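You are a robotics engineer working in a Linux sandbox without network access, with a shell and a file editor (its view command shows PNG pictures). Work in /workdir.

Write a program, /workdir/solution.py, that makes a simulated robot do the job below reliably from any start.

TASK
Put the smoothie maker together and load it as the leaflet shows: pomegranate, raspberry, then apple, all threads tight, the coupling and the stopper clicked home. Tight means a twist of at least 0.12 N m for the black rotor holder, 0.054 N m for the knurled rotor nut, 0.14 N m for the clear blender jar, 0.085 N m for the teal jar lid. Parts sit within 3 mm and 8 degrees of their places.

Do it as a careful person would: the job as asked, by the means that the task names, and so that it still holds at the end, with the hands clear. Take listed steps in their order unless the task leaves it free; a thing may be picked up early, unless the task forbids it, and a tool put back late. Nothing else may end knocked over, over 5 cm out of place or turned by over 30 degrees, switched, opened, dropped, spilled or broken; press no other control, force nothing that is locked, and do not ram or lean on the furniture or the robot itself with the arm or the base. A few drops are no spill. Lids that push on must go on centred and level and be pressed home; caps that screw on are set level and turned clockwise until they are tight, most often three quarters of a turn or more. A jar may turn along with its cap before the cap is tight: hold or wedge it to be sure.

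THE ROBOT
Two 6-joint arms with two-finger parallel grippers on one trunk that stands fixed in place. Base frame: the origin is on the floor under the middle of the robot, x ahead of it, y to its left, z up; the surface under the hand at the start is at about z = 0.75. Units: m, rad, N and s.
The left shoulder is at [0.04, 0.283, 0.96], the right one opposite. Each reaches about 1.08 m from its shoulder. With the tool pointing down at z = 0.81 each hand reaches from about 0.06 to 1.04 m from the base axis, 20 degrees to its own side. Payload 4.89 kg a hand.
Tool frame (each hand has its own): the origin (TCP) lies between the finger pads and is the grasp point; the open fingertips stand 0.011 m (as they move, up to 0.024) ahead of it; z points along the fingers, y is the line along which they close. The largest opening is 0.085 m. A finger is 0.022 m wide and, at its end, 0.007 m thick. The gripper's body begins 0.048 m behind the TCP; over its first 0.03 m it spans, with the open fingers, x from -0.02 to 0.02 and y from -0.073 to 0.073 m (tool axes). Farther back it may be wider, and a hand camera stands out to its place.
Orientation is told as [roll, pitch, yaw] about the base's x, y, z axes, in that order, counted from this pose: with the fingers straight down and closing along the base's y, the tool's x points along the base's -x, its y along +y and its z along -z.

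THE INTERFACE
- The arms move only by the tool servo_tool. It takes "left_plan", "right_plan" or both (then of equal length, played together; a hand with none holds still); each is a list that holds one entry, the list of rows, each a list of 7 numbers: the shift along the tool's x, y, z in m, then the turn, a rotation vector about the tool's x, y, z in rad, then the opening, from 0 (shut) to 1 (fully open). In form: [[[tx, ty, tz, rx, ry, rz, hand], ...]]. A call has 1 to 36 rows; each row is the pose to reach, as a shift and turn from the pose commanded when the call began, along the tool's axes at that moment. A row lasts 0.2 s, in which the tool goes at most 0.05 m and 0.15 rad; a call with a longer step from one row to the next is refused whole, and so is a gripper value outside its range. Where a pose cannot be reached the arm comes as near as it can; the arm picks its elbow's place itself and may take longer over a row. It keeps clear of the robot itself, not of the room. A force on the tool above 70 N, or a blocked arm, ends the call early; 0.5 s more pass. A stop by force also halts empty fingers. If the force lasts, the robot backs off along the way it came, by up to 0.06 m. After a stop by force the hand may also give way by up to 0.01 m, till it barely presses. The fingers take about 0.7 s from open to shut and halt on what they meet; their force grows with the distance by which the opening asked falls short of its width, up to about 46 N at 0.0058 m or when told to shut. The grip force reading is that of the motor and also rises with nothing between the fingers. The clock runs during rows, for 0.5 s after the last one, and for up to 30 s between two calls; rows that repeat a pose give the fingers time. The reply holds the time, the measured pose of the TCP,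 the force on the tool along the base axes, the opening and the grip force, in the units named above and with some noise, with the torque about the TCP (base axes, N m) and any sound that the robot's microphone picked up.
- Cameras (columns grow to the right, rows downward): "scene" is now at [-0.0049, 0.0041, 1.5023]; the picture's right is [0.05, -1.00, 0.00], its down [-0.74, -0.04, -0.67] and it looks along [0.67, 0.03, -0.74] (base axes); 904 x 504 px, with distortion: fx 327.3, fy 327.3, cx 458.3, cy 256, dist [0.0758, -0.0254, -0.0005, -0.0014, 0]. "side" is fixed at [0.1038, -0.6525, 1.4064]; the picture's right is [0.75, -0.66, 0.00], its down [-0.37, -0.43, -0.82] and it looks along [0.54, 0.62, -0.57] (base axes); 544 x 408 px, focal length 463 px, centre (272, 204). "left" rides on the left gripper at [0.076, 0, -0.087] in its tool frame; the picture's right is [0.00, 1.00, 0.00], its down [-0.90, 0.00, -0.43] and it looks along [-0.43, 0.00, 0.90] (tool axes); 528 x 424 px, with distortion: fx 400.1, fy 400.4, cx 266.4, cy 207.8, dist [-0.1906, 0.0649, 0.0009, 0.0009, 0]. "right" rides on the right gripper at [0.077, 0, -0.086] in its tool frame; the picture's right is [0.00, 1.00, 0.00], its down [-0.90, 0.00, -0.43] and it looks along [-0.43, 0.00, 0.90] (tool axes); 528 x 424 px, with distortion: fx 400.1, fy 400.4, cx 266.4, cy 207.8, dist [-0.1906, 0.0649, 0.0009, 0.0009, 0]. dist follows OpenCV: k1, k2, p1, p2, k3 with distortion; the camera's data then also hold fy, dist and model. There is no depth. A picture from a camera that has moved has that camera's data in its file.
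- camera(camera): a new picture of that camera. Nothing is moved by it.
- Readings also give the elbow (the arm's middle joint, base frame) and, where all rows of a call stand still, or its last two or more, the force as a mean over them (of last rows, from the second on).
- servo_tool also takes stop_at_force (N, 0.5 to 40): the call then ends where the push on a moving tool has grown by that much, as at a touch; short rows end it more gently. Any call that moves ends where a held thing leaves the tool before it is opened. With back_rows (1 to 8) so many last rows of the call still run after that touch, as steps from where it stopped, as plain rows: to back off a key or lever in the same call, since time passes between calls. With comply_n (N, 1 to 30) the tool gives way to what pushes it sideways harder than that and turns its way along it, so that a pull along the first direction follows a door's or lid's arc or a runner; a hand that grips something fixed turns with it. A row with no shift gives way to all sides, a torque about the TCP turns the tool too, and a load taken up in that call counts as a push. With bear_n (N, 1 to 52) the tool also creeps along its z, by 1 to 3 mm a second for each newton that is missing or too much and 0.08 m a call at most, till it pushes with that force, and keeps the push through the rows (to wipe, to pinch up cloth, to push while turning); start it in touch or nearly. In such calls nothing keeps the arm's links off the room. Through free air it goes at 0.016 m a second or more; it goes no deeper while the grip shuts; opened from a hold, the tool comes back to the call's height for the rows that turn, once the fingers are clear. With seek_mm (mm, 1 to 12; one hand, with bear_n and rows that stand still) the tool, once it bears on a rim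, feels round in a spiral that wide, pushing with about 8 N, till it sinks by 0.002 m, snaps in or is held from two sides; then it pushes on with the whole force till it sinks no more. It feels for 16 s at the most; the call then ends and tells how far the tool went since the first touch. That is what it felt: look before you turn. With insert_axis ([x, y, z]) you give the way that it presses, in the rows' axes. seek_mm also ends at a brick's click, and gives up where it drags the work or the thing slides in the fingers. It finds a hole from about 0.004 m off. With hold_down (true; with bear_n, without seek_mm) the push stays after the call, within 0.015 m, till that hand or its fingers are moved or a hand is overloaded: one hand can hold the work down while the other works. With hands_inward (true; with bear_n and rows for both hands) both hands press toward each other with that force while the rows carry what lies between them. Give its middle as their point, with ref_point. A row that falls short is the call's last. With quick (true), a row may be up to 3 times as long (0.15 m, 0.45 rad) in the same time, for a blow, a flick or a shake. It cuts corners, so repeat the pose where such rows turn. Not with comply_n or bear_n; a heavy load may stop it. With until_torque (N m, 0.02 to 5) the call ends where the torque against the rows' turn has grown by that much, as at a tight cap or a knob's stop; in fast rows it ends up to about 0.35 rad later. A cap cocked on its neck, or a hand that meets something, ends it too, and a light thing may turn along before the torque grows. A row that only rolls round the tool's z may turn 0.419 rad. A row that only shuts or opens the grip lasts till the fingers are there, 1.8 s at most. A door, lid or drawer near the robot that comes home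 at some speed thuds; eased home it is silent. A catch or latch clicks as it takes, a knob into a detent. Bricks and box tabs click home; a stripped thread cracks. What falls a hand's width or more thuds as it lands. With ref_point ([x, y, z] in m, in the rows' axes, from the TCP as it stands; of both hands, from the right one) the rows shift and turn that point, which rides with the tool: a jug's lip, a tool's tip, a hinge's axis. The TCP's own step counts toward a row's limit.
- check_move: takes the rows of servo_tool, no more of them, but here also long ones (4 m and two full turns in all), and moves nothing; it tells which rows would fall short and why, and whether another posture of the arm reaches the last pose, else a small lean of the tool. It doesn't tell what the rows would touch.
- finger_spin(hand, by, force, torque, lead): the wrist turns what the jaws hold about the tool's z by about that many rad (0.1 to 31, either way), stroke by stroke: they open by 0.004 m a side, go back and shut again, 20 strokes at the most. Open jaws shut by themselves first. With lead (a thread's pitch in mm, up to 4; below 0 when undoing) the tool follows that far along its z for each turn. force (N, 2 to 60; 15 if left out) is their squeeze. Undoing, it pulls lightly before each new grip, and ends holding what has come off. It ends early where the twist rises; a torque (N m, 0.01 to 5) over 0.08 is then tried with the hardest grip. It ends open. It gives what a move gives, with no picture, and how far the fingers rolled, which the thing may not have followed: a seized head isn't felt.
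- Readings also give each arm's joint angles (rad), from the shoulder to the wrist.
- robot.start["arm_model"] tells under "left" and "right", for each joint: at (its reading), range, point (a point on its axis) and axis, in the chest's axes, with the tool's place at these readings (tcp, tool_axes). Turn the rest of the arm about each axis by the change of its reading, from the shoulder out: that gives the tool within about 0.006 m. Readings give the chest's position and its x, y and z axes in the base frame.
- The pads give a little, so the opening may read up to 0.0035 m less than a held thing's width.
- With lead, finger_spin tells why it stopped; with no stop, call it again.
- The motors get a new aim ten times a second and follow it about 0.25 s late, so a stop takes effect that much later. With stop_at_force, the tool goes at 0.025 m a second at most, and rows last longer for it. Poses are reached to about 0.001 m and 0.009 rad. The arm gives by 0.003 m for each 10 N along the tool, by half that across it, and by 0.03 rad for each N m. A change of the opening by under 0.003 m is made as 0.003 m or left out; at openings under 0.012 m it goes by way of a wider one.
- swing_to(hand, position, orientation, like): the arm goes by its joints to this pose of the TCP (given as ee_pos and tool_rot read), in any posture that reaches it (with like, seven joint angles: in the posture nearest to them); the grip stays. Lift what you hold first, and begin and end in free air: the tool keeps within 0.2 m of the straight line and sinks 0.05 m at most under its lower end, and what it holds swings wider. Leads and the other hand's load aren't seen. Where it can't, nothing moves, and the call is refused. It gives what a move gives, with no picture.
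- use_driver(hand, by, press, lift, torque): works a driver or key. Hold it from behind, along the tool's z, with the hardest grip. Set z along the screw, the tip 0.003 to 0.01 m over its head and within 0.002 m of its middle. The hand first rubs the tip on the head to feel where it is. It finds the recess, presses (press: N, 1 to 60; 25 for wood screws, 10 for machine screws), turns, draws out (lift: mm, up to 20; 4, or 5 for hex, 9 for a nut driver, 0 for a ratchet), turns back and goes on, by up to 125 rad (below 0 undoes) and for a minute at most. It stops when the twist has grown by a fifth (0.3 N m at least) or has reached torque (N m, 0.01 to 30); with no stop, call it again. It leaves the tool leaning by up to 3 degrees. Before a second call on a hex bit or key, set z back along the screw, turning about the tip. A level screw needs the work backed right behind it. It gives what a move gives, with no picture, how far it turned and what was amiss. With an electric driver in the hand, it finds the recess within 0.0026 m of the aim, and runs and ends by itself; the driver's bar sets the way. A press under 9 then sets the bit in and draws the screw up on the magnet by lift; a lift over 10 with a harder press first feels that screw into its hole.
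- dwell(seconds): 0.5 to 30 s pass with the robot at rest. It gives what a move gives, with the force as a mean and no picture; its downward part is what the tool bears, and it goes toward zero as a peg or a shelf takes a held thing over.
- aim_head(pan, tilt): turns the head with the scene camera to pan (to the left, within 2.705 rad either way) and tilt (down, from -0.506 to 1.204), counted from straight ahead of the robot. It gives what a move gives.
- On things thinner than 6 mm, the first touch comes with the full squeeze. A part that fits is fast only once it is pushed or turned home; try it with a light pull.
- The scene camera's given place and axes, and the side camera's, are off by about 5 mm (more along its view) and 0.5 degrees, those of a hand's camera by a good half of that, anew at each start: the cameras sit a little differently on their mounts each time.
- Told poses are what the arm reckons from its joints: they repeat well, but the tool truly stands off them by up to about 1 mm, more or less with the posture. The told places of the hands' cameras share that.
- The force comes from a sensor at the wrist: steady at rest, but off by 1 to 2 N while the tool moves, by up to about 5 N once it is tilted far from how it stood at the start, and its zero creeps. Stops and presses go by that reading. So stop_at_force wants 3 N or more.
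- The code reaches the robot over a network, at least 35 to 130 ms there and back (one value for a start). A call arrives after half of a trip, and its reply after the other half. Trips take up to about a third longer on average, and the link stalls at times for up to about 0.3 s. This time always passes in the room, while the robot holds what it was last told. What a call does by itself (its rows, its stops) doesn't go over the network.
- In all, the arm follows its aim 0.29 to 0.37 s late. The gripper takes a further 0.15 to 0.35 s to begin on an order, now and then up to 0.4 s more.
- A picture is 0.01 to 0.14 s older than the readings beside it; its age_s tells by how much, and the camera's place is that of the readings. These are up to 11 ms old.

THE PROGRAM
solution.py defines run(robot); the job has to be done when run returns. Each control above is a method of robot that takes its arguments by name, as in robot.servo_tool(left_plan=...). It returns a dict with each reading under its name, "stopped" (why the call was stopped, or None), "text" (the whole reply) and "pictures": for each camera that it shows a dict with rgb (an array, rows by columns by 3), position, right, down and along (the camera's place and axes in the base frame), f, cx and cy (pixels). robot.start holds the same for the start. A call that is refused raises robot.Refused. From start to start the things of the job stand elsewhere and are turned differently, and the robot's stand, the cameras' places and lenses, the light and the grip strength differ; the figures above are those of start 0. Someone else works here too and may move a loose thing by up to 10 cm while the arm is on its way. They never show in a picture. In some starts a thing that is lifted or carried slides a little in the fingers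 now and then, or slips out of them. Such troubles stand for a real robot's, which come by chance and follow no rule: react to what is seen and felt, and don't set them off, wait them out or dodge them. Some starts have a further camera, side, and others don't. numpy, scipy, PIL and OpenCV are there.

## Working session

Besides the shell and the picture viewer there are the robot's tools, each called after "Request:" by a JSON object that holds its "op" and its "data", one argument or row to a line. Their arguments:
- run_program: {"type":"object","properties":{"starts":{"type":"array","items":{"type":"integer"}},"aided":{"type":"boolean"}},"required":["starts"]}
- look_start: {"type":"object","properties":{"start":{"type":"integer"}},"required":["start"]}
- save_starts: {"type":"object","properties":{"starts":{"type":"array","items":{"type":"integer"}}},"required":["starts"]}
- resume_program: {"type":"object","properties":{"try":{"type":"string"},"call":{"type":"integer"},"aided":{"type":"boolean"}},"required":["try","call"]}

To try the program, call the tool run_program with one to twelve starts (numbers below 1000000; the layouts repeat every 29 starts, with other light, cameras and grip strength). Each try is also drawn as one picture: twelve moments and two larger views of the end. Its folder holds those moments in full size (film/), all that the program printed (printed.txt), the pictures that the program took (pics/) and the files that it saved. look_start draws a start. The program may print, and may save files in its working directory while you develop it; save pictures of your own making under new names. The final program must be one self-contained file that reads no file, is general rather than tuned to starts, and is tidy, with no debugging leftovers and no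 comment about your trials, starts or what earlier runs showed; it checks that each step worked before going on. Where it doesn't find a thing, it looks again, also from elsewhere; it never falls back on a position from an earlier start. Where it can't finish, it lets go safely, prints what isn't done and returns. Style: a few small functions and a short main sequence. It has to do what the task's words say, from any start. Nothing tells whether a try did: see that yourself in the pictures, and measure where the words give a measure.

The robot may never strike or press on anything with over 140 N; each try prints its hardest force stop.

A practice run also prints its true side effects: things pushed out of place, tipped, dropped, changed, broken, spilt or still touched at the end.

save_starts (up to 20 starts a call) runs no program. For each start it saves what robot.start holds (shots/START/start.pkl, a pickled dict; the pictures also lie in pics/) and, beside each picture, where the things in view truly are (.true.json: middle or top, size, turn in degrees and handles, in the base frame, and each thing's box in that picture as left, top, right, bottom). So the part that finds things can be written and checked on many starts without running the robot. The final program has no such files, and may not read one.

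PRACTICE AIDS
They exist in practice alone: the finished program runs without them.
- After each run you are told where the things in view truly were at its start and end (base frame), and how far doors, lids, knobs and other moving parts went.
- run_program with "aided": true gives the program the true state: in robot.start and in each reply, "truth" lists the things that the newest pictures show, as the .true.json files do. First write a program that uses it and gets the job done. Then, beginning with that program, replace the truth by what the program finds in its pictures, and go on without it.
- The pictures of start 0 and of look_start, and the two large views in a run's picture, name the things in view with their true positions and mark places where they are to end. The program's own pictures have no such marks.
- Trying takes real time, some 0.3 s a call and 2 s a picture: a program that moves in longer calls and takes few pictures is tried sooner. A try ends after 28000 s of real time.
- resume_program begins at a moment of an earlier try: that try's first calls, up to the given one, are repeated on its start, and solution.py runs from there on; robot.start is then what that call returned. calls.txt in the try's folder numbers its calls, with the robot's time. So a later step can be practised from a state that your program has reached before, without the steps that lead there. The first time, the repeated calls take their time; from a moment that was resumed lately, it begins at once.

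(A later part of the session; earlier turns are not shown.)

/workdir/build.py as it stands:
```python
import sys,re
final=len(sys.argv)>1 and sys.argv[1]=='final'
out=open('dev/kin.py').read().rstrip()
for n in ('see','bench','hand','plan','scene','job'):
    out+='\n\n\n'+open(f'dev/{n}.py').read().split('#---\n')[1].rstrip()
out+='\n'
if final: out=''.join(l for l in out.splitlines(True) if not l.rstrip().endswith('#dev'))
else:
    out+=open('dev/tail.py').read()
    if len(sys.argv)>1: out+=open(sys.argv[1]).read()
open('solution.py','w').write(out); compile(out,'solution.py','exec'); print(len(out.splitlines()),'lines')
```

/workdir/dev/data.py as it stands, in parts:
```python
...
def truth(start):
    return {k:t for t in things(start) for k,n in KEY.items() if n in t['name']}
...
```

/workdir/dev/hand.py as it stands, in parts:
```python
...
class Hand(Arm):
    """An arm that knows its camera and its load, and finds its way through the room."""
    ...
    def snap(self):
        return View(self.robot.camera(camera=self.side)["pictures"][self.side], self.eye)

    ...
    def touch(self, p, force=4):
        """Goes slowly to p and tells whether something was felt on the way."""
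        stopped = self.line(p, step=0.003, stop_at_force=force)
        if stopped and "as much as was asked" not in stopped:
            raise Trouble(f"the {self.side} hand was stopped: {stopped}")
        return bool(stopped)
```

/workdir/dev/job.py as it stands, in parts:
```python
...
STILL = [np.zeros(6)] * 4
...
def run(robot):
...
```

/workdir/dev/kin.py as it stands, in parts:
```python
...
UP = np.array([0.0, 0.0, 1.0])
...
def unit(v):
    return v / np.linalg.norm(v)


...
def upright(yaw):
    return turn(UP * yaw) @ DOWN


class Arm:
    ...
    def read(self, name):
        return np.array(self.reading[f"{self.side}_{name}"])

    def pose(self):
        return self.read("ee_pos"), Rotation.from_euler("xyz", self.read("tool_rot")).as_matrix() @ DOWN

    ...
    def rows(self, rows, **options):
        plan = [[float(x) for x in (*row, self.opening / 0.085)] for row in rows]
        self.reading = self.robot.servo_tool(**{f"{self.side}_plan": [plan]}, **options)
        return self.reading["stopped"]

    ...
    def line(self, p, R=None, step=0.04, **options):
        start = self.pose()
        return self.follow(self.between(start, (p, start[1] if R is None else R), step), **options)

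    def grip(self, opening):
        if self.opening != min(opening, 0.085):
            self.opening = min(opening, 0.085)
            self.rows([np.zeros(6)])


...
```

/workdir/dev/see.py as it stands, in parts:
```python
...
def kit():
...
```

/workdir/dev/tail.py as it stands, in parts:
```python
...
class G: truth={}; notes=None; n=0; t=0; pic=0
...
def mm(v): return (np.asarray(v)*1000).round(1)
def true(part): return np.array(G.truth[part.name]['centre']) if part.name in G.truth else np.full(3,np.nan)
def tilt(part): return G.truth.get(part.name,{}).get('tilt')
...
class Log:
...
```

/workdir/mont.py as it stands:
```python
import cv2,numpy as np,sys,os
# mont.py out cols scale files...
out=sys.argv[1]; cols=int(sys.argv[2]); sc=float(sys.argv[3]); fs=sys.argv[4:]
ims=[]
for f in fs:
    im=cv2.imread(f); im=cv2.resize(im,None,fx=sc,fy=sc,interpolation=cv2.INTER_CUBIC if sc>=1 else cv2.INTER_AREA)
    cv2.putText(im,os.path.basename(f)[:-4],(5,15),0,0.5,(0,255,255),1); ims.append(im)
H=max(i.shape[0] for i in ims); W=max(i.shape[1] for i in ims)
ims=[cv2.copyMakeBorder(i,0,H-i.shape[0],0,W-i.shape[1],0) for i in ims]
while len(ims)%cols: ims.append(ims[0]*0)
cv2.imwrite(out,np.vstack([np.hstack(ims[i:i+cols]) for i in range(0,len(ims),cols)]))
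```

```bash
cd /workdir; tail -n +9 runs/029_start0/notes.txt | cut -c1-220
```

```text
[103 t229 p26] hover rotor left m 4 tilt 0.000 score 0.51 [0.0,0.0,0.0] e[1.1,-0.4,0.0]
[106 t235 p26] gripped rotor 0.0264 [0.4,-0.6,-0.1]
[111 t244 p26] put rotor [-0.1,-0.0,-0.2]
[118 t255 p27] locate jar was 0.55 near 0.67 far 0.67 e[0.7,0.0,0.4] moved [0.4,-0.3,0.0] [0.4,-0.3,0.0]
[122 t264 p28] hover jar left m 4 tilt 0.600 score 0.37 [-0.6,0.3,0.0] e[0.1,0.3,0.4]
[125 t272 p28] gripped jar 0.0581 [-0.6,0.2,0.2]
[130 t283 p28] put jar [-0.2,0.2,0.1]
[138 t303 p29] locate coupling was 0.61 near 0.83 far 0.83 e[-1.4,-0.3,0.0] moved [-1.5,-0.3,0.0] [-1.5,-0.3,0.0]
[142 t308 p30] hover coupling right m 4 tilt 0.000 score 0.75 [0.0,-0.0,0.0] e[-1.4,-0.3,0.0]
[145 t315 p30] gripped coupling 0.0173 [0.4,-0.3,0.3]
[150 t321 p31] locate base was 0.76 near 0.85 far 0.85 e[-2.2,-0.3,0.0] moved [-1.0,0.2,0.0] [-1.0,0.2,0.0]
[150 t321 p31] held coupling score 0.15 [-0.2,0.4,0.0] true [0.2,-0.2,0.1] tilt 0 w 0.0173
```

```bash
cd /workdir; sed -n 3,9p runs/029_start0/notes.txt | cut -c1-200; tail -n +2 runs/029_start3/notes.txt | cut -c1-200;  tail -n +2 runs/029_start7/notes.txt | cut -c1-200; cat > pic.py <<'E'
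import sys,glob,os,subprocess
# pic.py cols scale run:p,p,p ...
fs=[]
for a in sys.argv[3:]:
    r,ps=a.split(':'); d=glob.glob(f'runs/{r.split("_")[0]}_start{r.split("_")[1]}')[0]
    L=[f for f in sorted(glob.glob(d+'/pics/*.png'),key=lambda f:int(os.path.basename(f).split('_')[0])) if not os.path.basename(f).startswith('000')]
    fs+=[L[int(p)-1] for p in ps.split(',')]
subprocess.run(['python3','mont.py','v/a.png',sys.argv[1],sys.argv[2]]+fs)
E
python3 pic.py 4 0.75 029_0:31,30 029_3:23,24,27,28 029_7:27,28
```

```text
[69 t177 p23] locate ring was 0.46 near 0.61 far 0.61 e[1.1,-0.1,0.5] moved [0.3,0.0,0.0] [0.3,0.0,0.0]
[73 t181 p24] hover ring left m 4 tilt 0.000 score 0.60 [0.0,0.0,0.0] e[1.1,-0.1,0.5]
[76 t189 p24] gripped ring 0.0588 [0.4,-0.0,-0.4]
[78 t194 p24] >> ['stopped in row 2 (left hand): the held thing left the tool; the commanded pose is now the measured one']
[86 t205 p24] put ring [0.2,-0.2,7.1]
[99 t224 p25] locate rotor was 0.38 near 0.59 far 0.59 e[1.1,-0.4,0.0] moved [15.2,-4.0,0.0] [15.3,-3.9,0.0]
[103 t229 p26] hover rotor left m 4 tilt 0.000 score 0.51 [0.0,0.0,0.0] e[1.1,-0.4,0.0]
[61 t157 p22] mounts [2.5,-3.5,0.3,-0.8,1.5,8.0] [-2.4,-0.6,0.2,4.3,-1.6,-5.7]
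[68 t180 p23] locate ring was 0.46 near 0.60 far 0.60 e[-1.2,0.3,0.5] moved [0.3,-0.3,0.0] [0.3,-0.3,0.0]
[72 t185 p24] hover ring left m 4 tilt 0.000 score 0.62 [-0.6,-0.3,0.0] e[-1.8,0.0,0.5]
[75 t192 p24] gripped ring 0.0583 [-0.7,-0.1,0.5]
[78 t198 p24] >> ['stopped in row 2 (left hand): the held thing left the tool; the commanded pose is now the measured one']
[80 t200 p24] >> ['stopped in row 2 (left hand): the held thing left the tool; the commanded pose is now the measured one']
[85 t208 p24] put ring [0.1,-0.1,3.9]
[93 t227 p25] locate apple was 0.56 near 0.78 far 0.78 e[0.8,1.4,0.0] moved [0.9,0.3,0.0] [0.9,0.3,0.0]
[97 t232 p26] hover apple right m 4 tilt 0.000 score 0.64 [-0.6,-0.9,0.0] e[0.2,0.5,0.0]
[100 t240 p26] gripped apple 0.0461 [0.4,-0.0,-0.1]
[105 t247 p26] put apple [0.3,-0.3,-0.2]
[112 t258 p27] locate jar was 0.56 near 0.66 far 0.66 e[1.4,1.5,0.4] moved [1.9,0.5,0.0] [1.9,0.6,0.0]
[116 t268 p28] hover jar right m 3 tilt 0.580 score 0.12 [-0.6,5.4,0.0] e[0.8,6.9,0.4]
[121 t276 p29] locate jar was 0.56 near 0.66 far 0.66 e[1.7,1.8,0.4] moved [0.3,0.3,0.0] [0.3,0.3,0.0]
[125 t286 p30] hover jar right m 3 tilt 0.580 score 0.13 [-0.9,6.6,0.0] e[0.8,8.4,0.4]
[130 t294 p31] locate jar was 0.56 near 0.66 far 0.66 e[1.4,1.6,0.4] moved [-0.3,-0.2,0.0] [-0.3,-0.1,0.0]
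[134 t304 p32] hover jar right m 3 tilt 0.580 score 0.11 [-0.3,6.9,0.0] e[1.1,8.5,0.4]
[139 t312 p33] locate jar was 0.56 near 0.66 far 0.66 e[1.2,1.8,0.4] moved [-0.2,0.2,0.0] [-0.2,0.2,0.0]
[143 t321 p34] hover jar right m 3 tilt 0.580 score 0.12 [0.0,6.6,0.0] e[1.2,8.4,0.4]
[61 t149 p22] mounts [-2.3,1.6,-0.4,2.6,-0.7,4.8] [1.7,-0.2,-2.5,3.2,1.4,1.9]
[69 t174 p23] locate holder was 0.59 near 0.78 far 0.78 e[0.7,0.8,0.5] moved [-0.3,0.0,0.0] [-0.3,0.0,0.0]
[73 t178 p24] hover holder left m 4 tilt 0.180 score 0.82 [0.0,1.2,0.0] e[0.7,2.0,0.5]
[76 t185 p24] gripped holder 0.0587 [0.9,0.1,0.5]
[81 t194 p24] put holder [0.0,-0.5,0.1]
[88 t203 p25] locate ring was 0.43 near 0.54 far 0.54 e[0.5,0.7,0.5] moved [-0.9,0.0,0.0] [-0.9,0.0,0.0]
[92 t207 p26] hover ring left m 4 tilt 0.000 score 0.57 [0.0,0.3,0.0] e[0.5,1.0,0.5]
[95 t214 p26] gripped ring 0.0587 [-0.0,-0.4,-0.0]
[105 t232 p26] put ring [-0.2,0.1,4.7]
[118 t250 p27] locate rotor was 0.37 near 0.59 far 0.59 e[0.2,1.1,0.0] moved [1.9,3.4,0.0] [2.0,3.4,0.0]
[122 t255 p28] hover rotor left m 4 tilt 0.460 score 0.64 [0.3,0.6,0.0] e[0.5,1.7,0.0]
[125 t262 p28] gripped rotor 0.0152 [0.3,-1.0,5.9]
```

View /workdir/v/a.png

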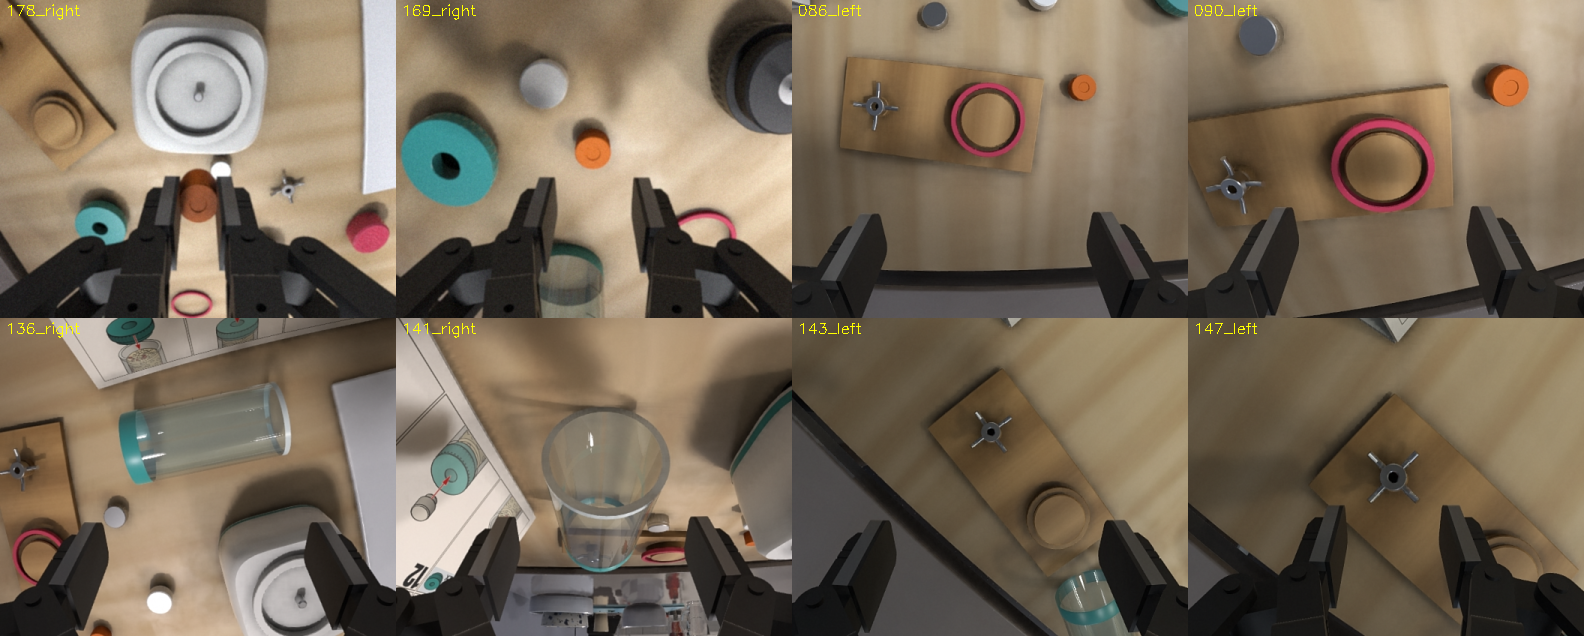

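```bash
cd /workdir; sed -n 74,85p runs/029_start3/log.txt | cut -c1-200; sed -n 94,103p runs/029_start7/log.txt | cut -c1-160; sed -n 123,125p runs/029_start7/log.txt | cut -c1-200; for r in 011 013 014 015 016; do echo "== $r"; sed -n '/^def run/,$p' runs/${r}_start0/solution.py | cut -c1-200 | head -22; done
```

```text
74 servo_ stop_at_force=6 t190.3 n17 g73 L [0.8132,0.2232,0.7856] [0.002,0.004,1.313] F[0.3,-0.3,0.0] T[0.02,0.05,0.06] w0.0731 
75 servo_  t192.3 n1 g0 L [0.8131,0.2232,0.7858] [0.002,0.004,1.313] F[-0.4,-0.3,3.7] T[0.04,0.05,0.06] w0.0583 
76 servo_  t193.5 n2 g0 L [0.813,0.2233,0.7864] [0.002,0.004,1.313] F[0.1,-0.2,0.0] T[0.02,0.0,0.04] w0.0583 
77 servo_  t196.2 n2 g0 L [0.8128,0.2234,0.7881] [0.002,0.004,1.313] F[0.3,-0.5,-0.6] T[0.06,0.04,0.03] w0.0551 
78 servo_  t198.1 n2 g0 L [0.813,0.2233,0.7933] [0.005,0.003,1.314] F[-0.6,-0.4,2.8] T[0.11,0.2,0.02] w0.0328 ['stopped in row 2 (left hand): the held thing left the tool; the commanded pose is now th
79 servo_  t199.3 n2 g0 L [0.813,0.2235,0.794] [0.005,0.002,1.314] F[0.2,-0.7,1.9] T[0.1,0.04,0.0] w0.0 
80 servo_  t200.3 n2 g0 L [0.8129,0.2235,0.7949] [0.007,0.003,1.314] F[0.2,-0.2,-0.2] T[0.03,0.02,0.0] w0.0 ['stopped in row 2 (left hand): the held thing left the tool; the commanded pose is now the 
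81 servo_  t201.5 n2 g0 L [0.8131,0.2232,0.806] [0.005,0.004,1.314] F[0.4,-0.4,-0.6] T[0.05,0.08,0.0] w0.0 
82 servo_  t202.5 n1 g0 L [0.8129,0.2233,0.8388] [0.005,0.004,1.314] F[0.7,-0.3,-0.5] T[0.04,0.1,0.02] w0.0 
83 servo_  t204.3 n4 g0 L [0.7001,0.2799,0.8394] [0.002,-0.005,1.304] F[0.1,-0.3,-0.2] T[0.04,0.01,0.03] w0.0 
84 servo_  t205.4 n2 g0 L [0.7003,0.2798,0.7895] [0.002,0.003,1.312] F[0.6,-0.4,-0.3] T[0.05,0.08,0.02] w0.0 
85 servo_ stop_at_force=4 t207.7 n10 g0 L [0.7001,0.2799,0.7732] [0.002,0.003,1.312] F[0.3,-0.1,0.8] T[0.0,0.07,0.03] w0.0 ["stopped in row 8 (left hand): the force on the tool changed by as much as w
94 servo_ stop_at_force=6 t212.4 n17 g73 L [0.9305,0.2293,0.7852] [0.0,0.0,2.093] F[0.0,0.3,0.2] T[-0.04,0.0,0.03] w0.0727 
95 servo_  t214.5 n1 g0 L [0.9305,0.2293,0.7853] [0.002,0.0,2.093] F[0.6,0.5,3.0] T[-0.1,0.08,0.03] w0.0587 
96 servo_  t215.6 n2 g0 L [0.9303,0.2292,0.7862] [0.0,0.0,2.093] F[-0.2,0.5,0.7] T[-0.07,-0.02,0.03] w0.0587 
97 servo_  t220.5 n2 g0 L [0.9303,0.2293,0.7879] [0.0,0.0,2.093] F[-0.4,0.9,0.1] T[-0.11,-0.05,0.03] w0.0573 
98 servo_  t222.5 n2 g0 L [0.9299,0.2292,0.7941] [-0.001,0.002,2.091] F[-2.1,-0.2,8.2] T[-0.05,0.04,0.04] w0.0267 
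99 servo_  t223.5 n2 g0 L [0.9298,0.2292,0.7941] [-0.001,0.004,2.091] F[-1.5,0.4,5.5] T[-0.01,-0.03,0.01] w0.0267 
100 servo_  t224.6 n2 g0 L [0.9298,0.2292,0.7941] [-0.001,0.002,2.091] F[-1.1,-0.1,4.2] T[0.05,-0.03,0.02] w0.0267 
101 servo_  t225.7 n2 g0 L [0.9314,0.2297,0.8029] [0.0,0.002,2.091] F[-0.2,0.8,-0.4] T[-0.1,-0.03,0.01] w0.0267 
102 servo_  t226.8 n2 g0 L [0.9302,0.2291,0.8636] [0.0,0.002,2.091] F[0.3,0.8,-1.3] T[-0.1,0.03,0.02] w0.0267 
103 servo_  t229.3 n9 g0 L [0.6007,0.22,0.8644] [0.0,0.002,2.091] F[0.6,0.3,0.1] T[-0.03,0.1,0.02] w0.0267 
123 servo_  t256.2 n1 g40 L [1.006,0.2433,0.8327] [0.0,0.478,2.178] F[-1.2,2.6,0.9] T[-0.28,-0.1,0.01] w0.0408 
124 servo_ stop_at_force=6 t260.2 n17 g40 L [1.0191,0.2234,0.7879] [0.0,0.478,2.178] F[-1.3,3.0,0.8] T[-0.33,-0.13,0.0] w0.0408 
125 servo_  t261.7 n1 g0 L [1.0193,0.2231,0.794] [-0.003,0.485,2.175] F[-2.2,3.2,10.2] T[-0.44,-0.15,-0.03] w0.0152 
== 011
def run(robot):
    robot=Log(robot); b=B(robot); h='left'; R=down()
    b.note(robot.dwell(seconds=0.5)); b.g[h]=0.9
    c=np.array([0.774,0.115])
    for w in (0.058,0.057,0.050,0.040):
        b.go(h,[*c[:2],0.7663+tip(0.058)],R,g=0.066/0.085)
        b.grip(h,w/0.085); b.rest(h,f'w{w}')
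        for k in range(4): b.servo(h,[[0,0,-0.002,0,0,0,b.g[h]]]*2); b.show(h)
        b.move(h,[*c,0.81],R); b.snap(h,f'r{w}_'); b.tr('sealing'); b.show(h)
        if w<0.055:
            for w2 in (0.054,0.0575):
                b.grip(h,w2/0.085);b.rest(h); b.snap(h,f'r{w}_{w2}'); b.tr('sealing')
        b.go(h,[*c[:2],0.769+tip(0.058)],R)
        b.grip(h,0.066/0.085); b.cam(h); b.tr('sealing')
== 013
def run(robot):
    robot=Log(robot); b=B(robot); h='left'; R=down()
    b.note(robot.dwell(seconds=0.5)); b.g[h]=0.9; b.g['right']=1
    c=np.array([0.774,0.115]); bx=np.array([0.796,-0.0317])
    p,Rr=b.aim('right',[*bx,0.85],0.25,0.7,15)
    b.move('right',p+[0,0,0.1],Rr,g=1); b.move('right',p,Rr)
    b.go(h,[*c[:2],0.7663+tip(0.058)],R,g=0.066/0.085)
    b.grip(h,0.057/0.085); b.rest(h)
    b.servo(h,[[0,0,-0.02,0,0,0,0],[0,0,-0.04,0,0,0,0]]); b.show(h); b.snap(h,'l0'); b.tr('sealing','board')
    b.move(h,[*c[:2],0.92],R); b.go(h,[*bx,0.905],R); b.snap(h,'l1'); b.tr('sealing','holder'); b.rest(h)
    for k,z in enumerate((0.895,0.888,0.883)):
        b.move(h,[*bx,z],R,step=0.002,stop_at_force=3); b.show(h,'down');b.snap('right',f's{k}'); b.tr('sealing')
    b.move(h,[*bx,0.85],R,step=0.002,stop_at_force=3); b.rest(h,'touch'); b.extra(); b.snap(h,'l2'); b.snap('right','s3'); b.tr('sealing')
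    for k,w in enumerate((0.04,0.052,0.058,0.066)):
        b.grip(h,w/0.085); b.rest(h); b.snap('right',f's{k+4}'); b.tr('sealing')
== 014
def run(robot):
    robot=Log(robot); b=B(robot); h='left'; R=down()
    b.note(robot.dwell(seconds=0.5)); b.g[h]=0.9; b.g['right']=1
    c=np.array([0.774,0.115]); bx=np.array([0.796,-0.0317])
    p,Rr=b.aim('right',[*bx,0.85],0.25,0.7,15)
    b.move('right',p+[0,0,0.1],Rr,g=1); b.move('right',p,Rr)
    b.go(h,[*c[:2],0.7663+tip(0.058)],R,g=0.066/0.085)
    b.grip(h,0); b.rest(h)
    b.servo(h,[[0,0,-0.004*k,0,0,0,0] for k in range(1,8)]); b.show(h); b.snap(h,'l0'); b.tr('sealing','board')
    b.move(h,[*c[:2],0.92],R); b.go(h,[*bx,0.905],R); b.snap(h,'l1'); b.tr('sealing','holder'); b.rest(h)
    for k,z in enumerate((0.895,0.888,0.883)):
        b.move(h,[*bx,z],R,step=0.002,stop_at_force=3); b.show(h,'down');b.snap('right',f's{k}'); b.tr('sealing')
    b.move(h,[*bx,0.85],R,step=0.002,stop_at_force=3); b.rest(h,'touch'); b.extra(); b.snap(h,'l2'); b.snap('right','s3'); b.tr('sealing')
    for k,w in enumerate((0.04,0.052,0.058,0.066)):
        b.grip(h,w/0.085); b.rest(h); b.snap('right',f's{k+4}'); b.tr('sealing')
== 015
def run(robot):
    robot=Log(robot); b=B(robot); h='left'; R=down()
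    b.note(robot.dwell(seconds=0.5)); b.g[h]=0; b.g['right']=1
    c=np.array([0.774,0.115]); bx=np.array([0.796,-0.0317])
    p,Rr=b.aim('right',[*bx,0.85],0.25,0.7,15)
    b.move('right',p+[0,0,0.05],Rr,g=1); b.move('right',p,Rr)
    b.move(h,[*c[:2],0.92],R); b.snap(h,'l0'); b.go(h,[*bx,0.905],R); b.snap(h,'l1'); b.tr('sealing'); 
    for k,z in enumerate((0.895,0.888,0.883)):
        b.move(h,[*bx,z],R,step=0.002,stop_at_force=3); b.snap('right',f's{k}'); b.tr('sealing')
    b.move(h,[*bx,0.85],R,step=0.002,stop_at_force=3); b.snap(h,'l2'); b.snap('right','s3'); b.tr('sealing')
    for k,w in enumerate((0.04,0.052,0.058,0.066)):
        b.grip(h,w/0.085); b.snap('right',f's{k+4}'); b.tr('sealing')
== 016
def run(robot):
    robot=Log(robot); b=B(robot); h='left'; R=down()
    b.note(robot.dwell(seconds=0.5)); b.g[h]=0; b.g['right']=1
    c=np.array([0.774,0.115]); s=np.array([0.48,0.02])
    b.move('right',[0.6,-0.35,1.05],R)
    b.move(h,[*c[:2],0.86],R); b.move(h,[*s,0.86],R); b.go(h,[*s,0.785],R); brief(b,h,'low','sealing')
    for w in (0.026,0.030,0.035,0.04,0.045,0.05,0.054,0.057,0.066):
        b.grip(h,w/0.085); brief(b,h,f'open {w}','sealing')
    for w in (0.058,0.056,0.053,0.048,0.04,0.03,0):
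        s=b.at('sealing')[:2]
        b.go(h,[*s,0.7505+tip(max(w,0.027))],R,g=0.07/0.085); b.grip(h,w/0.085); b.note(robot.dwell(seconds=1)); brief(b,h,f'shut {w}','sealing')
        b.servo(h,[[0,0,-0.004*k,0,0,0,b.g[h]] for k in range(1,4)]); brief(b,h,'  lift','sealing')
        b.servo(h,[[0,0,0.003*k,0,0,0,b.g[h]] for k in range(1,4)]); b.grip(h,0.07/0.085); b.cam(h)
    s=b.at('sealing')[:2]+[0,0.027]
    b.move(h,[*s,0.81],R); b.go(h,[*s,0.7515+tip(0.01)],R,g=0.025/0.085); b.grip(h,0); brief(b,h,'wall','sealing')
    b.move(h,[*s,0.81],R); brief(b,h,'  lift','sealing'); b.snap(h,'w')
```

```bash
cd /workdir; grep -v "^truly" runs/011_start0/printed.txt | sed 's/np.float64//g' | cut -c1-190 | awk '{$1=$1};1' | sed -E 's/ T \[[^]]*\]//; s/\[[^]]*\] F/F/' | head -44;  grep -A1 shut runs/016_start0/printed.txt | cut -c1-150; python3 mont.py v/a.png 3 1.0 runs/004_start0/my_ring.png runs/004_start0/my_ring2.png runs/004_start0/my_rotor2.png
```

```text
w0.058 t 112.7 [0.7742 0.1153 0.785 ] F [0.0, 0.0, 0.0] w 0.0588 gf 1.7 stop None
t 113.9 [0.774 0.1152 0.787 ] F [0.7, 0.1, 0.4] w 0.0588 gf 2.2 stop None
t 115.0 [0.7742 0.1152 0.789 ] F [0.6, 0.4, 0.5] w 0.0588 gf 1.7 stop None
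t 116.2 [0.7738 0.1153 0.7913] F [0.4, 0.5, 0.4] w 0.0583 gf 0.1 stop None
t 117.3 [0.7741 0.1154 0.7929] F [-0.1, 0.7, 0.0] w 0.0583 gf 0.2 stop None
T pink sealing ring [0.774, 0.115, 0.768] -65.0 0 [0.766, 0.771]
t 118.3 [0.774 0.1142 0.8106] F [0.7, -0.1, -0.5] w 0.0583 gf 0.1 stop None
T pink sealing ring [0.774, 0.115, 0.768] -65.0 0 [0.766, 0.771]
w0.057 t 127.2 [0.7744 0.1149 0.7853] F [0.1, 0.3, -0.9] w 0.0588 gf 9.9 stop None
t 129.3 [0.774 0.1148 0.7872] F [0.2, 0.5, -0.1] w 0.0588 gf 9.7 stop None
t 130.2 [0.7741 0.1148 0.7893] F [0.0, 0.3, -0.7] w 0.0571 gf 3.3 stop stopped in row 2 (left hand): the held thing left the tool; the commanded
t 131.4 [0.774 0.1148 0.7913] F [0.4, 0.2, -0.2] w 0.0559 gf 0.1 stop None
t 132.6 [0.7741 0.1147 0.7935] F [0.4, -0.1, -0.8] w 0.0559 gf 0.1 stop None
T pink sealing ring [0.774, 0.114, 0.768] -65.0 0 [0.766, 0.771]
t 133.5 [0.7736 0.1146 0.8092] F [0.2, 1.1, 0.1] w 0.0559 gf 0.0 stop None
T pink sealing ring [0.774, 0.114, 0.768] -65.0 0 [0.766, 0.771]
w0.05 t 142.9 [0.7736 0.1149 0.7853] F [0.4, 0.0, 0.6] w 0.0588 gf 45.5 stop None
t 144.8 [0.7735 0.115 0.7872] F [0.4, 0.2, -0.2] w 0.0576 gf 33.7 stop None
t 146.6 [0.7734 0.115 0.7891] F [0.4, 0.0, 0.1] w 0.0528 gf 15.8 stop None
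t 147.7 [0.7734 0.1147 0.791 ] F [0.5, 0.0, -0.5] w 0.0485 gf 0.1 stop stopped in row 2 (left hand): the held thing left the tool; the commanded
t 148.9 [0.7735 0.1147 0.7932] F [0.6, 0.2, -0.1] w 0.0485 gf 0.1 stop None
T pink sealing ring [0.774, 0.109, 0.769] -65.0 13 [0.757, 0.78]
t 149.8 [0.7743 0.1149 0.8094] F [-0.1, 0.2, -0.8] w 0.0485 gf 0.0 stop None
rest t 152.4 [0.7744 0.1148 0.8096] F [0.2, 0.0, -0.5] w 0.0545 gf 0.0 stop None
T pink sealing ring [0.774, 0.109, 0.769] -65.0 13 [0.757, 0.78]
rest t 155.2 [0.7744 0.1148 0.8096] F [-0.1, 0.1, -0.7] w 0.0576 gf 0.1 stop None
T pink sealing ring [0.774, 0.109, 0.769] -65.0 13 [0.757, 0.78]
T pink sealing ring [0.774, 0.109, 0.769] -65.0 13 [0.757, 0.78]
w0.04 t 163.2 [0.7743 0.1155 0.7885] F [-1.0, 0.9, 7.1] w 0.0437 gf 21.9 stop None
t 164.4 [0.7744 0.1155 0.7885] F [0.0, 0.4, 2.8] w 0.0437 gf 21.5 stop None
t 165.6 [0.7741 0.1157 0.7892] F [0.5, 0.3, -0.7] w 0.0437 gf 21.9 stop None
t 166.7 [0.7737 0.1155 0.7914] F [0.9, 0.0, -1.4] w 0.0437 gf 21.5 stop None
t 167.9 [0.774 0.1157 0.7933] F [-0.1, 0.3, -1.2] w 0.0437 gf 21.6 stop None
T pink sealing ring [0.775, 0.106, 0.79] -64.0 15 [0.777, 0.802]
t 168.9 [0.7737 0.1144 0.8104] F [0.3, 0.2, -0.7] w 0.0437 gf 21.5 stop None
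rest t 171.4 [0.7737 0.1144 0.8105] F [0.5, 0.0, 0.2] w 0.054 gf 0.1 stop None
T pink sealing ring [0.776, 0.107, 0.768] -66.0 14 [0.759, 0.778]
rest t 174.2 [0.7737 0.1144 0.8105] F [0.5, 0.3, 0.0] w 0.0581 gf 0.1 stop None
T pink sealing ring [0.776, 0.107, 0.768] -66.0 14 [0.759, 0.778]
T pink sealing ring [0.776, 0.107, 0.768] -66.0 14 [0.759, 0.778]
shut 0.058 z 0.7698 w 0.0581 gf 2.0 Fz 2.9 | [0.481, 0.017, 0.753] 0 
  lift z 0.7817 w 0.0576 gf 0.1 Fz 0.2 | [0.481, 0.017, 0.752] 0 
shut 0.056 z 0.7701 w 0.0564 gf 1.0 Fz 1.3 | [0.481, 0.017, 0.752] 0 
  lift z 0.7816 w 0.0559 gf 0.1 Fz -0.8 | [0.48, 0.017, 0.752] 0 
shut 0.053 z 0.771 w 0.0533 gf 0.8 Fz -0.3 | [0.48, 0.017, 0.753] 0 
  lift z 0.7822 w 0.0533 gf 0.1 Fz -0.6 | [0.48, 0.017, 0.752] 0 
shut 0.048 z 0.7716 w 0.0487 gf 0.6 Fz 0.6 | [0.48, 0.016, 0.753] 0 
  lift z 0.7836 w 0.048 gf 0.0 Fz 0.2 | [0.48, 0.016, 0.752] 0 
shut 0.04 z 0.7776 w 0.0408 gf 3.0 Fz 12.8 | [0.48, 0.016, 0.752] 0 
  lift z 0.7845 w 0.0401 gf 0.1 Fz -0.4 | [0.48, 0.017, 0.752] 0 
shut 0.03 z 0.7783 w 0.0307 gf 2.9 Fz 9.1 | [0.48, 0.018, 0.753] 0 
  lift z 0.7862 w 0.03 gf 0.1 Fz 0.3 | [0.48, 0.019, 0.752] 0 
shut 0 z 0.7743 w 0.0 gf 34.5 Fz 0.5 | [0.481, 0.03, 0.752] 0 
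  lift z 0.7865 w 0.0 gf 34.5 Fz 0.2 | [0.481, 0.03, 0.752] 0 
```

View /workdir/v/a.png

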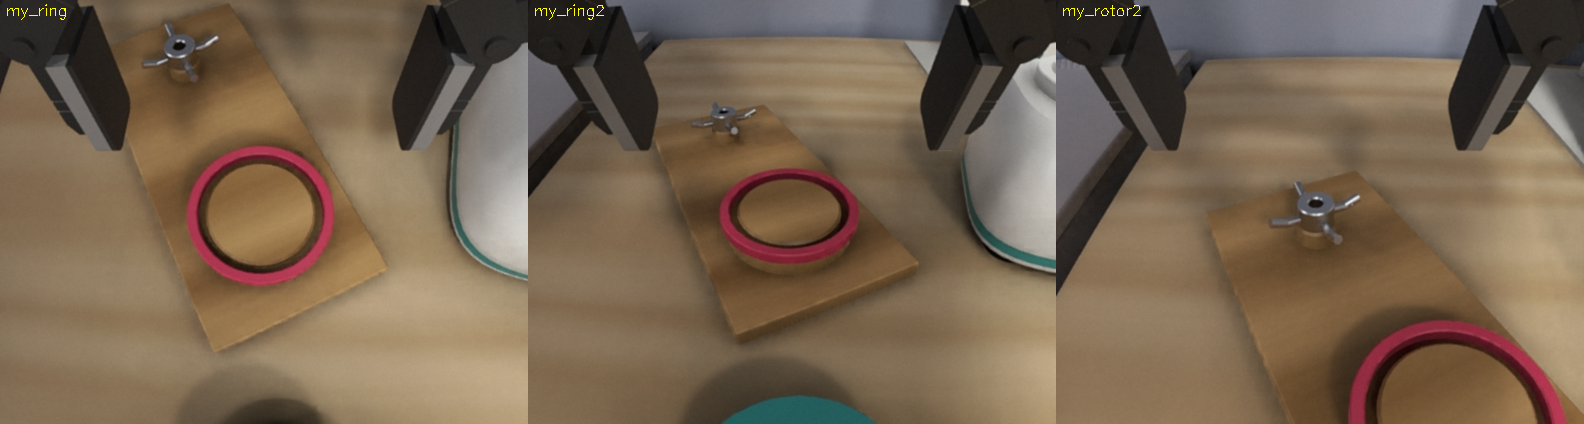

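```bash
cd /workdir; for r in 009 010; do echo "== $r"; sed -n '/^def run/,$p' runs/${r}_start0/solution.py | cut -c1-200 | tail -14; done; grep -v "^truly" runs/010_start0/printed.txt | cut -c1-190 | awk '{$1=$1};1' | sed -E 's/ T \[[^]]*\]//; s/\[[^]]*\] F/F/' | tail -32
```

```text
== 009
def run(robot):
    b=B(robot); h='right'; R=down()
    b.note(robot.dwell(seconds=0.5)); b.g[h]=0
    p,_=b.pose(h); b.grip(h,0.85); b.move(h,p+[0,0,0.1],down(1.2)); b.move(h,[0.6,-0.35,1.05],R)
    bx=np.array([0.796,-0.0317]); h='left'
    b.move(h,[0.774,0.115,0.9],R,g=0.9); b.cam(h); c=b.at('sealing')
    b.go(h,[*c[:2],0.764+tip(0.058)],R); b.snap(h,'r0')
    for w in (0.062,0.058,0.055,0.052):
        b.grip(h,w/0.085); b.rest(h,f'w{w}'); b.snap(h,f'r{w}_'); b.tr('sealing')
    b.grip(h,0.065/0.085); b.grip(h,0.056/0.085); b.rest(h)
    b.move(h,[*c[:2],0.92],R); b.go(h,[*bx,0.89],R); b.snap(h,'r1'); b.tr('sealing','holder'); b.rest(h)
    b.move(h,[*bx,0.84],R,step=0.002,stop_at_force=3); b.show(h,'touch'); b.extra(); b.snap(h,'r2'); b.tr('sealing')
== 010
    robot=Log(robot); b=B(robot); h='right'; R=down()
    b.note(robot.dwell(seconds=0.5)); b.g[h]=0
    p,_=b.pose(h); b.grip(h,0.85); b.cam(h); b.tr('motor'); b.move(h,p+[0,0,0.1],down(1.2)); b.cam(h); b.tr('motor'); b.move(h,[0.6,-0.35,1.05],R)
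    h='left'
    b.move(h,[0.774,0.115,0.9],R,g=0.9); b.cam(h); c=b.at('sealing'); b.tr('motor')
    b.go(h,[*c[:2],0.7665+tip(0.058)],R); b.snap(h,'r0'); b.tr('motor')
    for w in (0.062,0.058,0.055,0.052):
        b.grip(h,w/0.085); b.rest(h,f'w{w}'); b.snap(h,f'r{w}_'); b.tr('sealing')
    b.grip(h,0.065/0.085); b.grip(h,0.055/0.085); b.rest(h)
    for k in range(4): b.servo(h,[[0,0,-0.003,0,0,0,b.g[h]]]*2); b.cam(h); b.tr('sealing')
    b.cam('scene'); b.tr('motor')
    bx=b.at('holder')[:2]
    b.move(h,[*c[:2],0.92],R); b.go(h,[*bx,0.89],R); b.snap(h,'r1'); b.tr('sealing','holder'); b.rest(h)
    b.move(h,[*bx,0.84],R,step=0.002,stop_at_force=3); b.show(h,'touch'); b.extra(); b.snap(h,'r2'); b.tr('sealing')
T white motor base [0.796, -0.032, 0.788] -14.0 0 [0.75, 0.826]
T white motor base [0.796, -0.032, 0.788] -14.0 0 [0.75, 0.826]
T white motor base [0.796, -0.032, 0.788] -14.0 0 [0.75, 0.826]
T white motor base [0.796, -0.032, 0.788] -14.0 0 [0.75, 0.826]
w0.062 t 109.0 [0.7742 0.1148 0.7852] F [-0.2, 0.4, 0.4] w 0.0624 gf 0.1 stop None
T pink sealing ring [0.774, 0.115, 0.768] -65.0 0 [0.766, 0.771]
w0.058 t 111.4 [0.7742 0.1148 0.7852] F [0.0, 0.3, 0.3] w 0.0588 gf 1.9 stop None
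T pink sealing ring [0.774, 0.115, 0.769] -65.0 2 [0.765, 0.773]
w0.055 t 113.9 [0.7742 0.1148 0.7853] F [0.1, 0.4, 1.0] w 0.0588 gf 23.6 stop None
T pink sealing ring [0.774, 0.115, 0.769] -65.0 2 [0.765, 0.773]
w0.052 t 116.2 [0.7742 0.1148 0.7854] F [0.1, 0.4, 0.6] w 0.0588 gf 43.9 stop None
T pink sealing ring [0.774, 0.115, 0.769] -65.0 2 [0.765, 0.773]
rest t 120.3 [0.7742 0.1147 0.7855] F [0.0, 0.5, 0.7] w 0.0588 gf 20.8 stop None
T pink sealing ring [0.774, 0.115, 0.77] -65.0 1 [0.767, 0.773]
T pink sealing ring [0.774, 0.114, 0.768] -65.0 0 [0.766, 0.771]
T pink sealing ring [0.774, 0.114, 0.768] -65.0 0 [0.766, 0.771]
T pink sealing ring [0.774, 0.114, 0.768] -65.0 0 [0.766, 0.771]
T white motor base [0.796, -0.032, 0.788] -14.0 0 [0.75, 0.826]
T pink sealing ring [0.774, 0.114, 0.768] -65.0 0 [0.766, 0.771]
T black rotor holder [0.796, -0.032, 0.844] 122.0 0 [0.816, 0.871]
rest t 131.4 [ 0.7963 -0.0314 0.8899] F [0.3, 0.2, -0.3] w 0.0552 gf 0.0 stop None
touch t 135.5 [ 0.7963 -0.0314 0.8601] F [0.3, 1.1, 0.1] w 0.0557 gf 0.4 stop stopped in row 18 (left hand): the force on the tool changed by as m
>> ["stopped in row 18 (left hand): the force on the tool changed by as much as was asked; the commanded pose now lies on the row's line, as far along as the tool got"]
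T pink sealing ring [0.774, 0.114, 0.768] -65.0 0 [0.766, 0.771]
```

```bash
cd /workdir; cat > dev/x1.py <<'E'

def run(robot):
    robot=Log(robot); h=Hand(robot,'left'); R=upright(1.3); part=kit()['ring']; board=kit()['board']
    def tr():
        robot.camera(camera='scene'); return true(part)
    def to(p,R=R): h.line(np.array(p),R); h.line(np.array(p),R)
    r=Hand(robot,'right'); r.line(*r.rest)
    to([0.77,0.115,0.9]); h.snap(); c=true(part); h.grip(0)
    for tag,xy in (('boss',c[:2]),('ringtop',c[:2]+[0,0.026]),('table',[0.70,0.2])):
        to([*xy,0.81]); h.touch(np.array([*xy,0.77]),3); h.rows(STILL); print(tag,round(h.pose()[0][2]-0.0241,4),h.read('ft_force')[2]); to([*xy,0.82])
    for k,yaw in enumerate((1.3,0.3,2.3)):
        R2=upright(yaw); h.grip(0.02); xy=(c+R2[:,1]*0.0264)[:2]
        to([*xy,0.81],R2); h.touch(np.array([*xy,0.78]),3); p=h.pose()[0]
        h.rows(STILL); f=h.read('ft_force')[2]
        h.grip(0); w=h.read('gripper_width'); z=h.pose()[0][2]
        h.line(p+UP*0.012,step=0.002); h.snap(); print('pinch',round(p[2]-.0241,4),f,round(z-.0241,4),w,h.read('gripper_width'),true(part),tilt(part))
        h.line(p+UP*0.001,step=0.003); h.grip(0.02); to(p+UP*0.03,R2); h.snap(); c=true(part); print('  back',c,tilt(part))
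E
python3 build.py dev/x1.py
```

```text
1023 lines
```

Request:
{"op": "run_program", "data": {
  "starts": [0],
  "aided": true
}}

```text
start 0: the program ran to its end; ended at 84 s after 60 calls; force stops 0; side effects: none; picture: runs/030_start0/film.png
truly, at the start (base frame, m): white motor base middle [0.796, -0.031, 0.788], turned -14.0 degrees; pink sealing ring middle [0.774, 0.115, 0.768], turned -65.0 degrees; steel rotor middle [0.856, 0.154, 0.771], turned -65.0 degrees; frozen pomegranate puck middle [0.573, -0.286, 0.763], turned -83.0 degrees; frozen raspberry puck middle [0.577, -0.194, 0.763], turned 115.0 degrees; frozen apple puck middle [0.758, -0.325, 0.763], turned -37.0 degrees; orange drive coupling middle [0.603, 0.046, 0.757], turned 169.0 degrees; black rotor holder middle [0.567, -0.056, 0.777], turned -66.0 degrees; knurled rotor nut middle [0.7, -0.033, 0.756], turned 110.0 degrees; clear blender jar middle [0.545, 0.149, 0.779], turned -173.0 degrees; teal jar lid middle [0.661, 0.112, 0.76], turned 171.0 degrees; white stopper middle [0.65, 0.036, 0.759], turned -17.0 degrees; long white plate middle [0.75, -0.23, 0.753], turned -90.0 degrees; red bottle cap middle [0.63, -0.395, 0.758], turned -90.0 degrees; pink bottle cap middle [0.695, -0.395, 0.758], turned -90.0 degrees; pomegranate shot bottle middle [0.77, -0.395, 0.79], turned -90.0 degrees
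truly, at the end (base frame, m): white motor base middle [0.796, -0.031, 0.788], turned -14.0 degrees; pink sealing ring middle [0.77, 0.114, 0.768], turned -61.0 degrees; steel rotor middle [0.856, 0.154, 0.771], turned -65.0 degrees; frozen pomegranate puck middle [0.573, -0.286, 0.763], turned -83.0 degrees; frozen raspberry puck middle [0.577, -0.194, 0.763], turned 115.0 degrees; frozen apple puck middle [0.758, -0.325, 0.763], turned -37.0 degrees; orange drive coupling middle [0.603, 0.046, 0.757], turned 169.0 degrees; black rotor holder middle [0.567, -0.056, 0.777], turned -66.0 degrees; knurled rotor nut middle [0.7, -0.033, 0.756], turned 110.0 degrees; clear blender jar middle [0.545, 0.149, 0.779], turned -173.0 degrees; teal jar lid middle [0.661, 0.112, 0.76], turned 171.0 degrees; white stopper middle [0.65, 0.036, 0.759], turned -17.0 degrees; small drying board middle [0.812, 0.133, 0.76], turned -65.0 degrees; long white plate middle [0.75, -0.23, 0.753], turned -90.0 degrees; smoothie maker leaflet middle [0.995, -0.22, 0.883], turned -91.0 degrees
boss 0.7701 0.3
ringtop 0.771 0.4
table 0.7503 0.3
pinch 0.7703 0.5 0.7712 0.0 0.0 [0.773 0.115 0.768] 0
  back [0.773 0.115 0.768] 0
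pinch 0.7703 -0.1 0.7712 0.0 0.0 [0.773 0.115 0.768] 0
  back [0.773 0.115 0.768] 0
pinch 0.7706 0.5 0.7706 0.0 0.0 [0.77  0.114 0.768] 0
  back [0.77  0.114 0.768] 0
```

```bash
cd /workdir; cat > dev/x1.py <<'E'

def run(robot):
    robot=Log(robot); h=Hand(robot,'left'); K=kit(); part=K['ring']; board=K['board']; rotor=K['rotor']
    def to(p,R): h.line(np.array(p),R); h.line(np.array(p),R)
    def see(xy,R): h.line(np.array([*h.pose()[0][:2],0.87]),R); h.line(np.array([*xy,0.87]),R); h.snap()
    r=Hand(robot,'right'); r.line(*r.rest)
    R=upright(1.3); see([0.77,0.115],R); c=true(part); ro=true(rotor); yaw=0
    rel=c-ro; s=np.array([0.48,0.02])
    for k,(d,w,step) in enumerate(EXP):
        R=upright(1.3+0.4*(k%3)); h.grip(0.07); to([*c[:2],0.80],R); to([*c[:2],0.766+d+0.019],R); p=h.pose()[0]
        h.grip(w); w0=h.read('gripper_width'); f0=h.read('ft_force')[2]; o=[]
        for i in range(3):
            if not h.line(p+UP*0.016,R,step=step): break
            o.append(round(h.pose()[0][2]-p[2],4))
        w1=h.read('gripper_width'); h.line(p+UP*0.05,R); h.snap(); t=true(part); ro2=true(rotor)
        print(d,w,step,'w',w0,w1,h.read('gripper_width'),'F',f0,'stops',[float(x) for x in o],'ring',mm(t-c),tilt(part),'rotor',mm(ro2-ro)[:2],flush=True); ro=ro2
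        if t[2]>0.79:
            h.line(np.array([*s,0.84]),R); h.touch(np.array([*s,0.76]),3)
            for x in np.arange(0.035,0.07,0.008): h.grip(x)
            see(s,R); t=true(part); h.grip(0.02); to([*(t+R[:,1]*0.0264)[:2],0.80],R); to([*(t+R[:,1]*0.0264)[:2],0.7756],R); h.grip(0)
            see(c[:2]+R[:2,1]*0.0264,R); off=h.pose()[0]-true(part)
            y=np.radians(G.truth['rotor']['yaw']+90); goal=true(rotor)-0.091*np.array([np.cos(y),np.sin(y),0])
            b=G.truth.get('board'); ax=unit((true(rotor)-np.array(b['centre']))*[1,1,0]); goal=true(rotor)-0.091*ax
            to([*(goal+off)[:2],0.805],R); h.touch(np.array([*(goal+off)[:2],0.79]),3); h.grip(0.014); see(c[:2],R); h.grip(0.05); to([*goal[:2],0.81],R); h.touch(np.array([*goal[:2],0.79]),3); see(c[:2],R)
        c=true(part); ro=true(rotor)
        if abs(c[2]-0.768)>0.0015 or tilt(part)>3: print('reset failed',c,tilt(part)); break
EXP=[(-0.005,0.055,0.001),(-0.005,0.055,0.016),(-0.0015,0,0.001),(-0.003,0,0.001),(-0.005,0,0.001),(-0.0015,0,0.008),(-0.003,0,0.008),(-0.005,0,0.016),(-0.003,0.04,0.008),(-0.007,0.0,0.004)]
E
python3 build.py dev/x1.py
```

```text
1033 lines
```

Request:
{"op": "run_program", "data": {
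  "starts": [0],
  "aided": true
}}

```text
start 0: the program ran to its end; ended at 97 s after 65 calls; force stops 1, the hardest at 133 N; side effects: none; picture: runs/031_start0/film.png
truly, at the start (base frame, m): white motor base middle [0.796, -0.031, 0.788], turned -14.0 degrees; pink sealing ring middle [0.774, 0.115, 0.768], turned -65.0 degrees; steel rotor middle [0.856, 0.154, 0.771], turned -65.0 degrees; frozen pomegranate puck middle [0.573, -0.286, 0.763], turned -83.0 degrees; frozen raspberry puck middle [0.577, -0.194, 0.763], turned 115.0 degrees; frozen apple puck middle [0.758, -0.325, 0.763], turned -37.0 degrees; orange drive coupling middle [0.603, 0.046, 0.757], turned 169.0 degrees; black rotor holder middle [0.567, -0.056, 0.777], turned -66.0 degrees; knurled rotor nut middle [0.7, -0.033, 0.756], turned 110.0 degrees; clear blender jar middle [0.545, 0.149, 0.779], turned -173.0 degrees; teal jar lid middle [0.661, 0.112, 0.76], turned 171.0 degrees; white stopper middle [0.65, 0.036, 0.759], turned -17.0 degrees; long white plate middle [0.75, -0.23, 0.753], turned -90.0 degrees; red bottle cap middle [0.63, -0.395, 0.758], turned -90.0 degrees; pink bottle cap middle [0.695, -0.395, 0.758], turned -90.0 degrees; pomegranate shot bottle middle [0.77, -0.395, 0.79], turned -90.0 degrees
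truly, at the end (base frame, m): white motor base middle [0.796, -0.031, 0.788], turned -14.0 degrees; pink sealing ring middle [0.477, 0.01, 0.772], turned -71.0 degrees; steel rotor middle [0.533, 0.052, 0.773], turned -55.0 degrees; frozen pomegranate puck middle [0.573, -0.286, 0.763], turned -83.0 degrees; frozen raspberry puck middle [0.577, -0.194, 0.763], turned 115.0 degrees; frozen apple puck middle [0.758, -0.325, 0.763], turned -37.0 degrees; orange drive coupling middle [0.602, 0.047, 0.757], turned 170.0 degrees; black rotor holder middle [0.567, -0.056, 0.777], turned -66.0 degrees; knurled rotor nut middle [0.7, -0.033, 0.756], turned 110.0 degrees; clear blender jar middle [0.545, 0.149, 0.779], turned -173.0 degrees; teal jar lid middle [0.661, 0.112, 0.76], turned 171.0 degrees; white stopper middle [0.65, 0.036, 0.759], turned -17.0 degrees; small drying board middle [0.513, 0.03, 0.767], turned -63.0 degrees; long white plate middle [0.75, -0.23, 0.753], turned -90.0 degrees; smoothie maker leaflet middle [0.995, -0.22, 0.883], turned -91.0 degrees
-0.005 0.055 0.001 w 0.0588 0.0552 0.0552 F 0.4 stops [0.0088] ring [1. 0. 0.] 0 rotor [0. 0.]
-0.005 0.055 0.016 w 0.0588 0.0535 0.0564 F 0.2 stops [] ring [-1.  0.  0.] 0 rotor [0. 0.]
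-0.0015 0 0.001 w 0.0588 0.0437 0.0437 F -0.1 stops [] ring [ 0.  0. 49.] 0 rotor [ 0. -1.]
reset failed [0.477 0.01  0.772] 4
```

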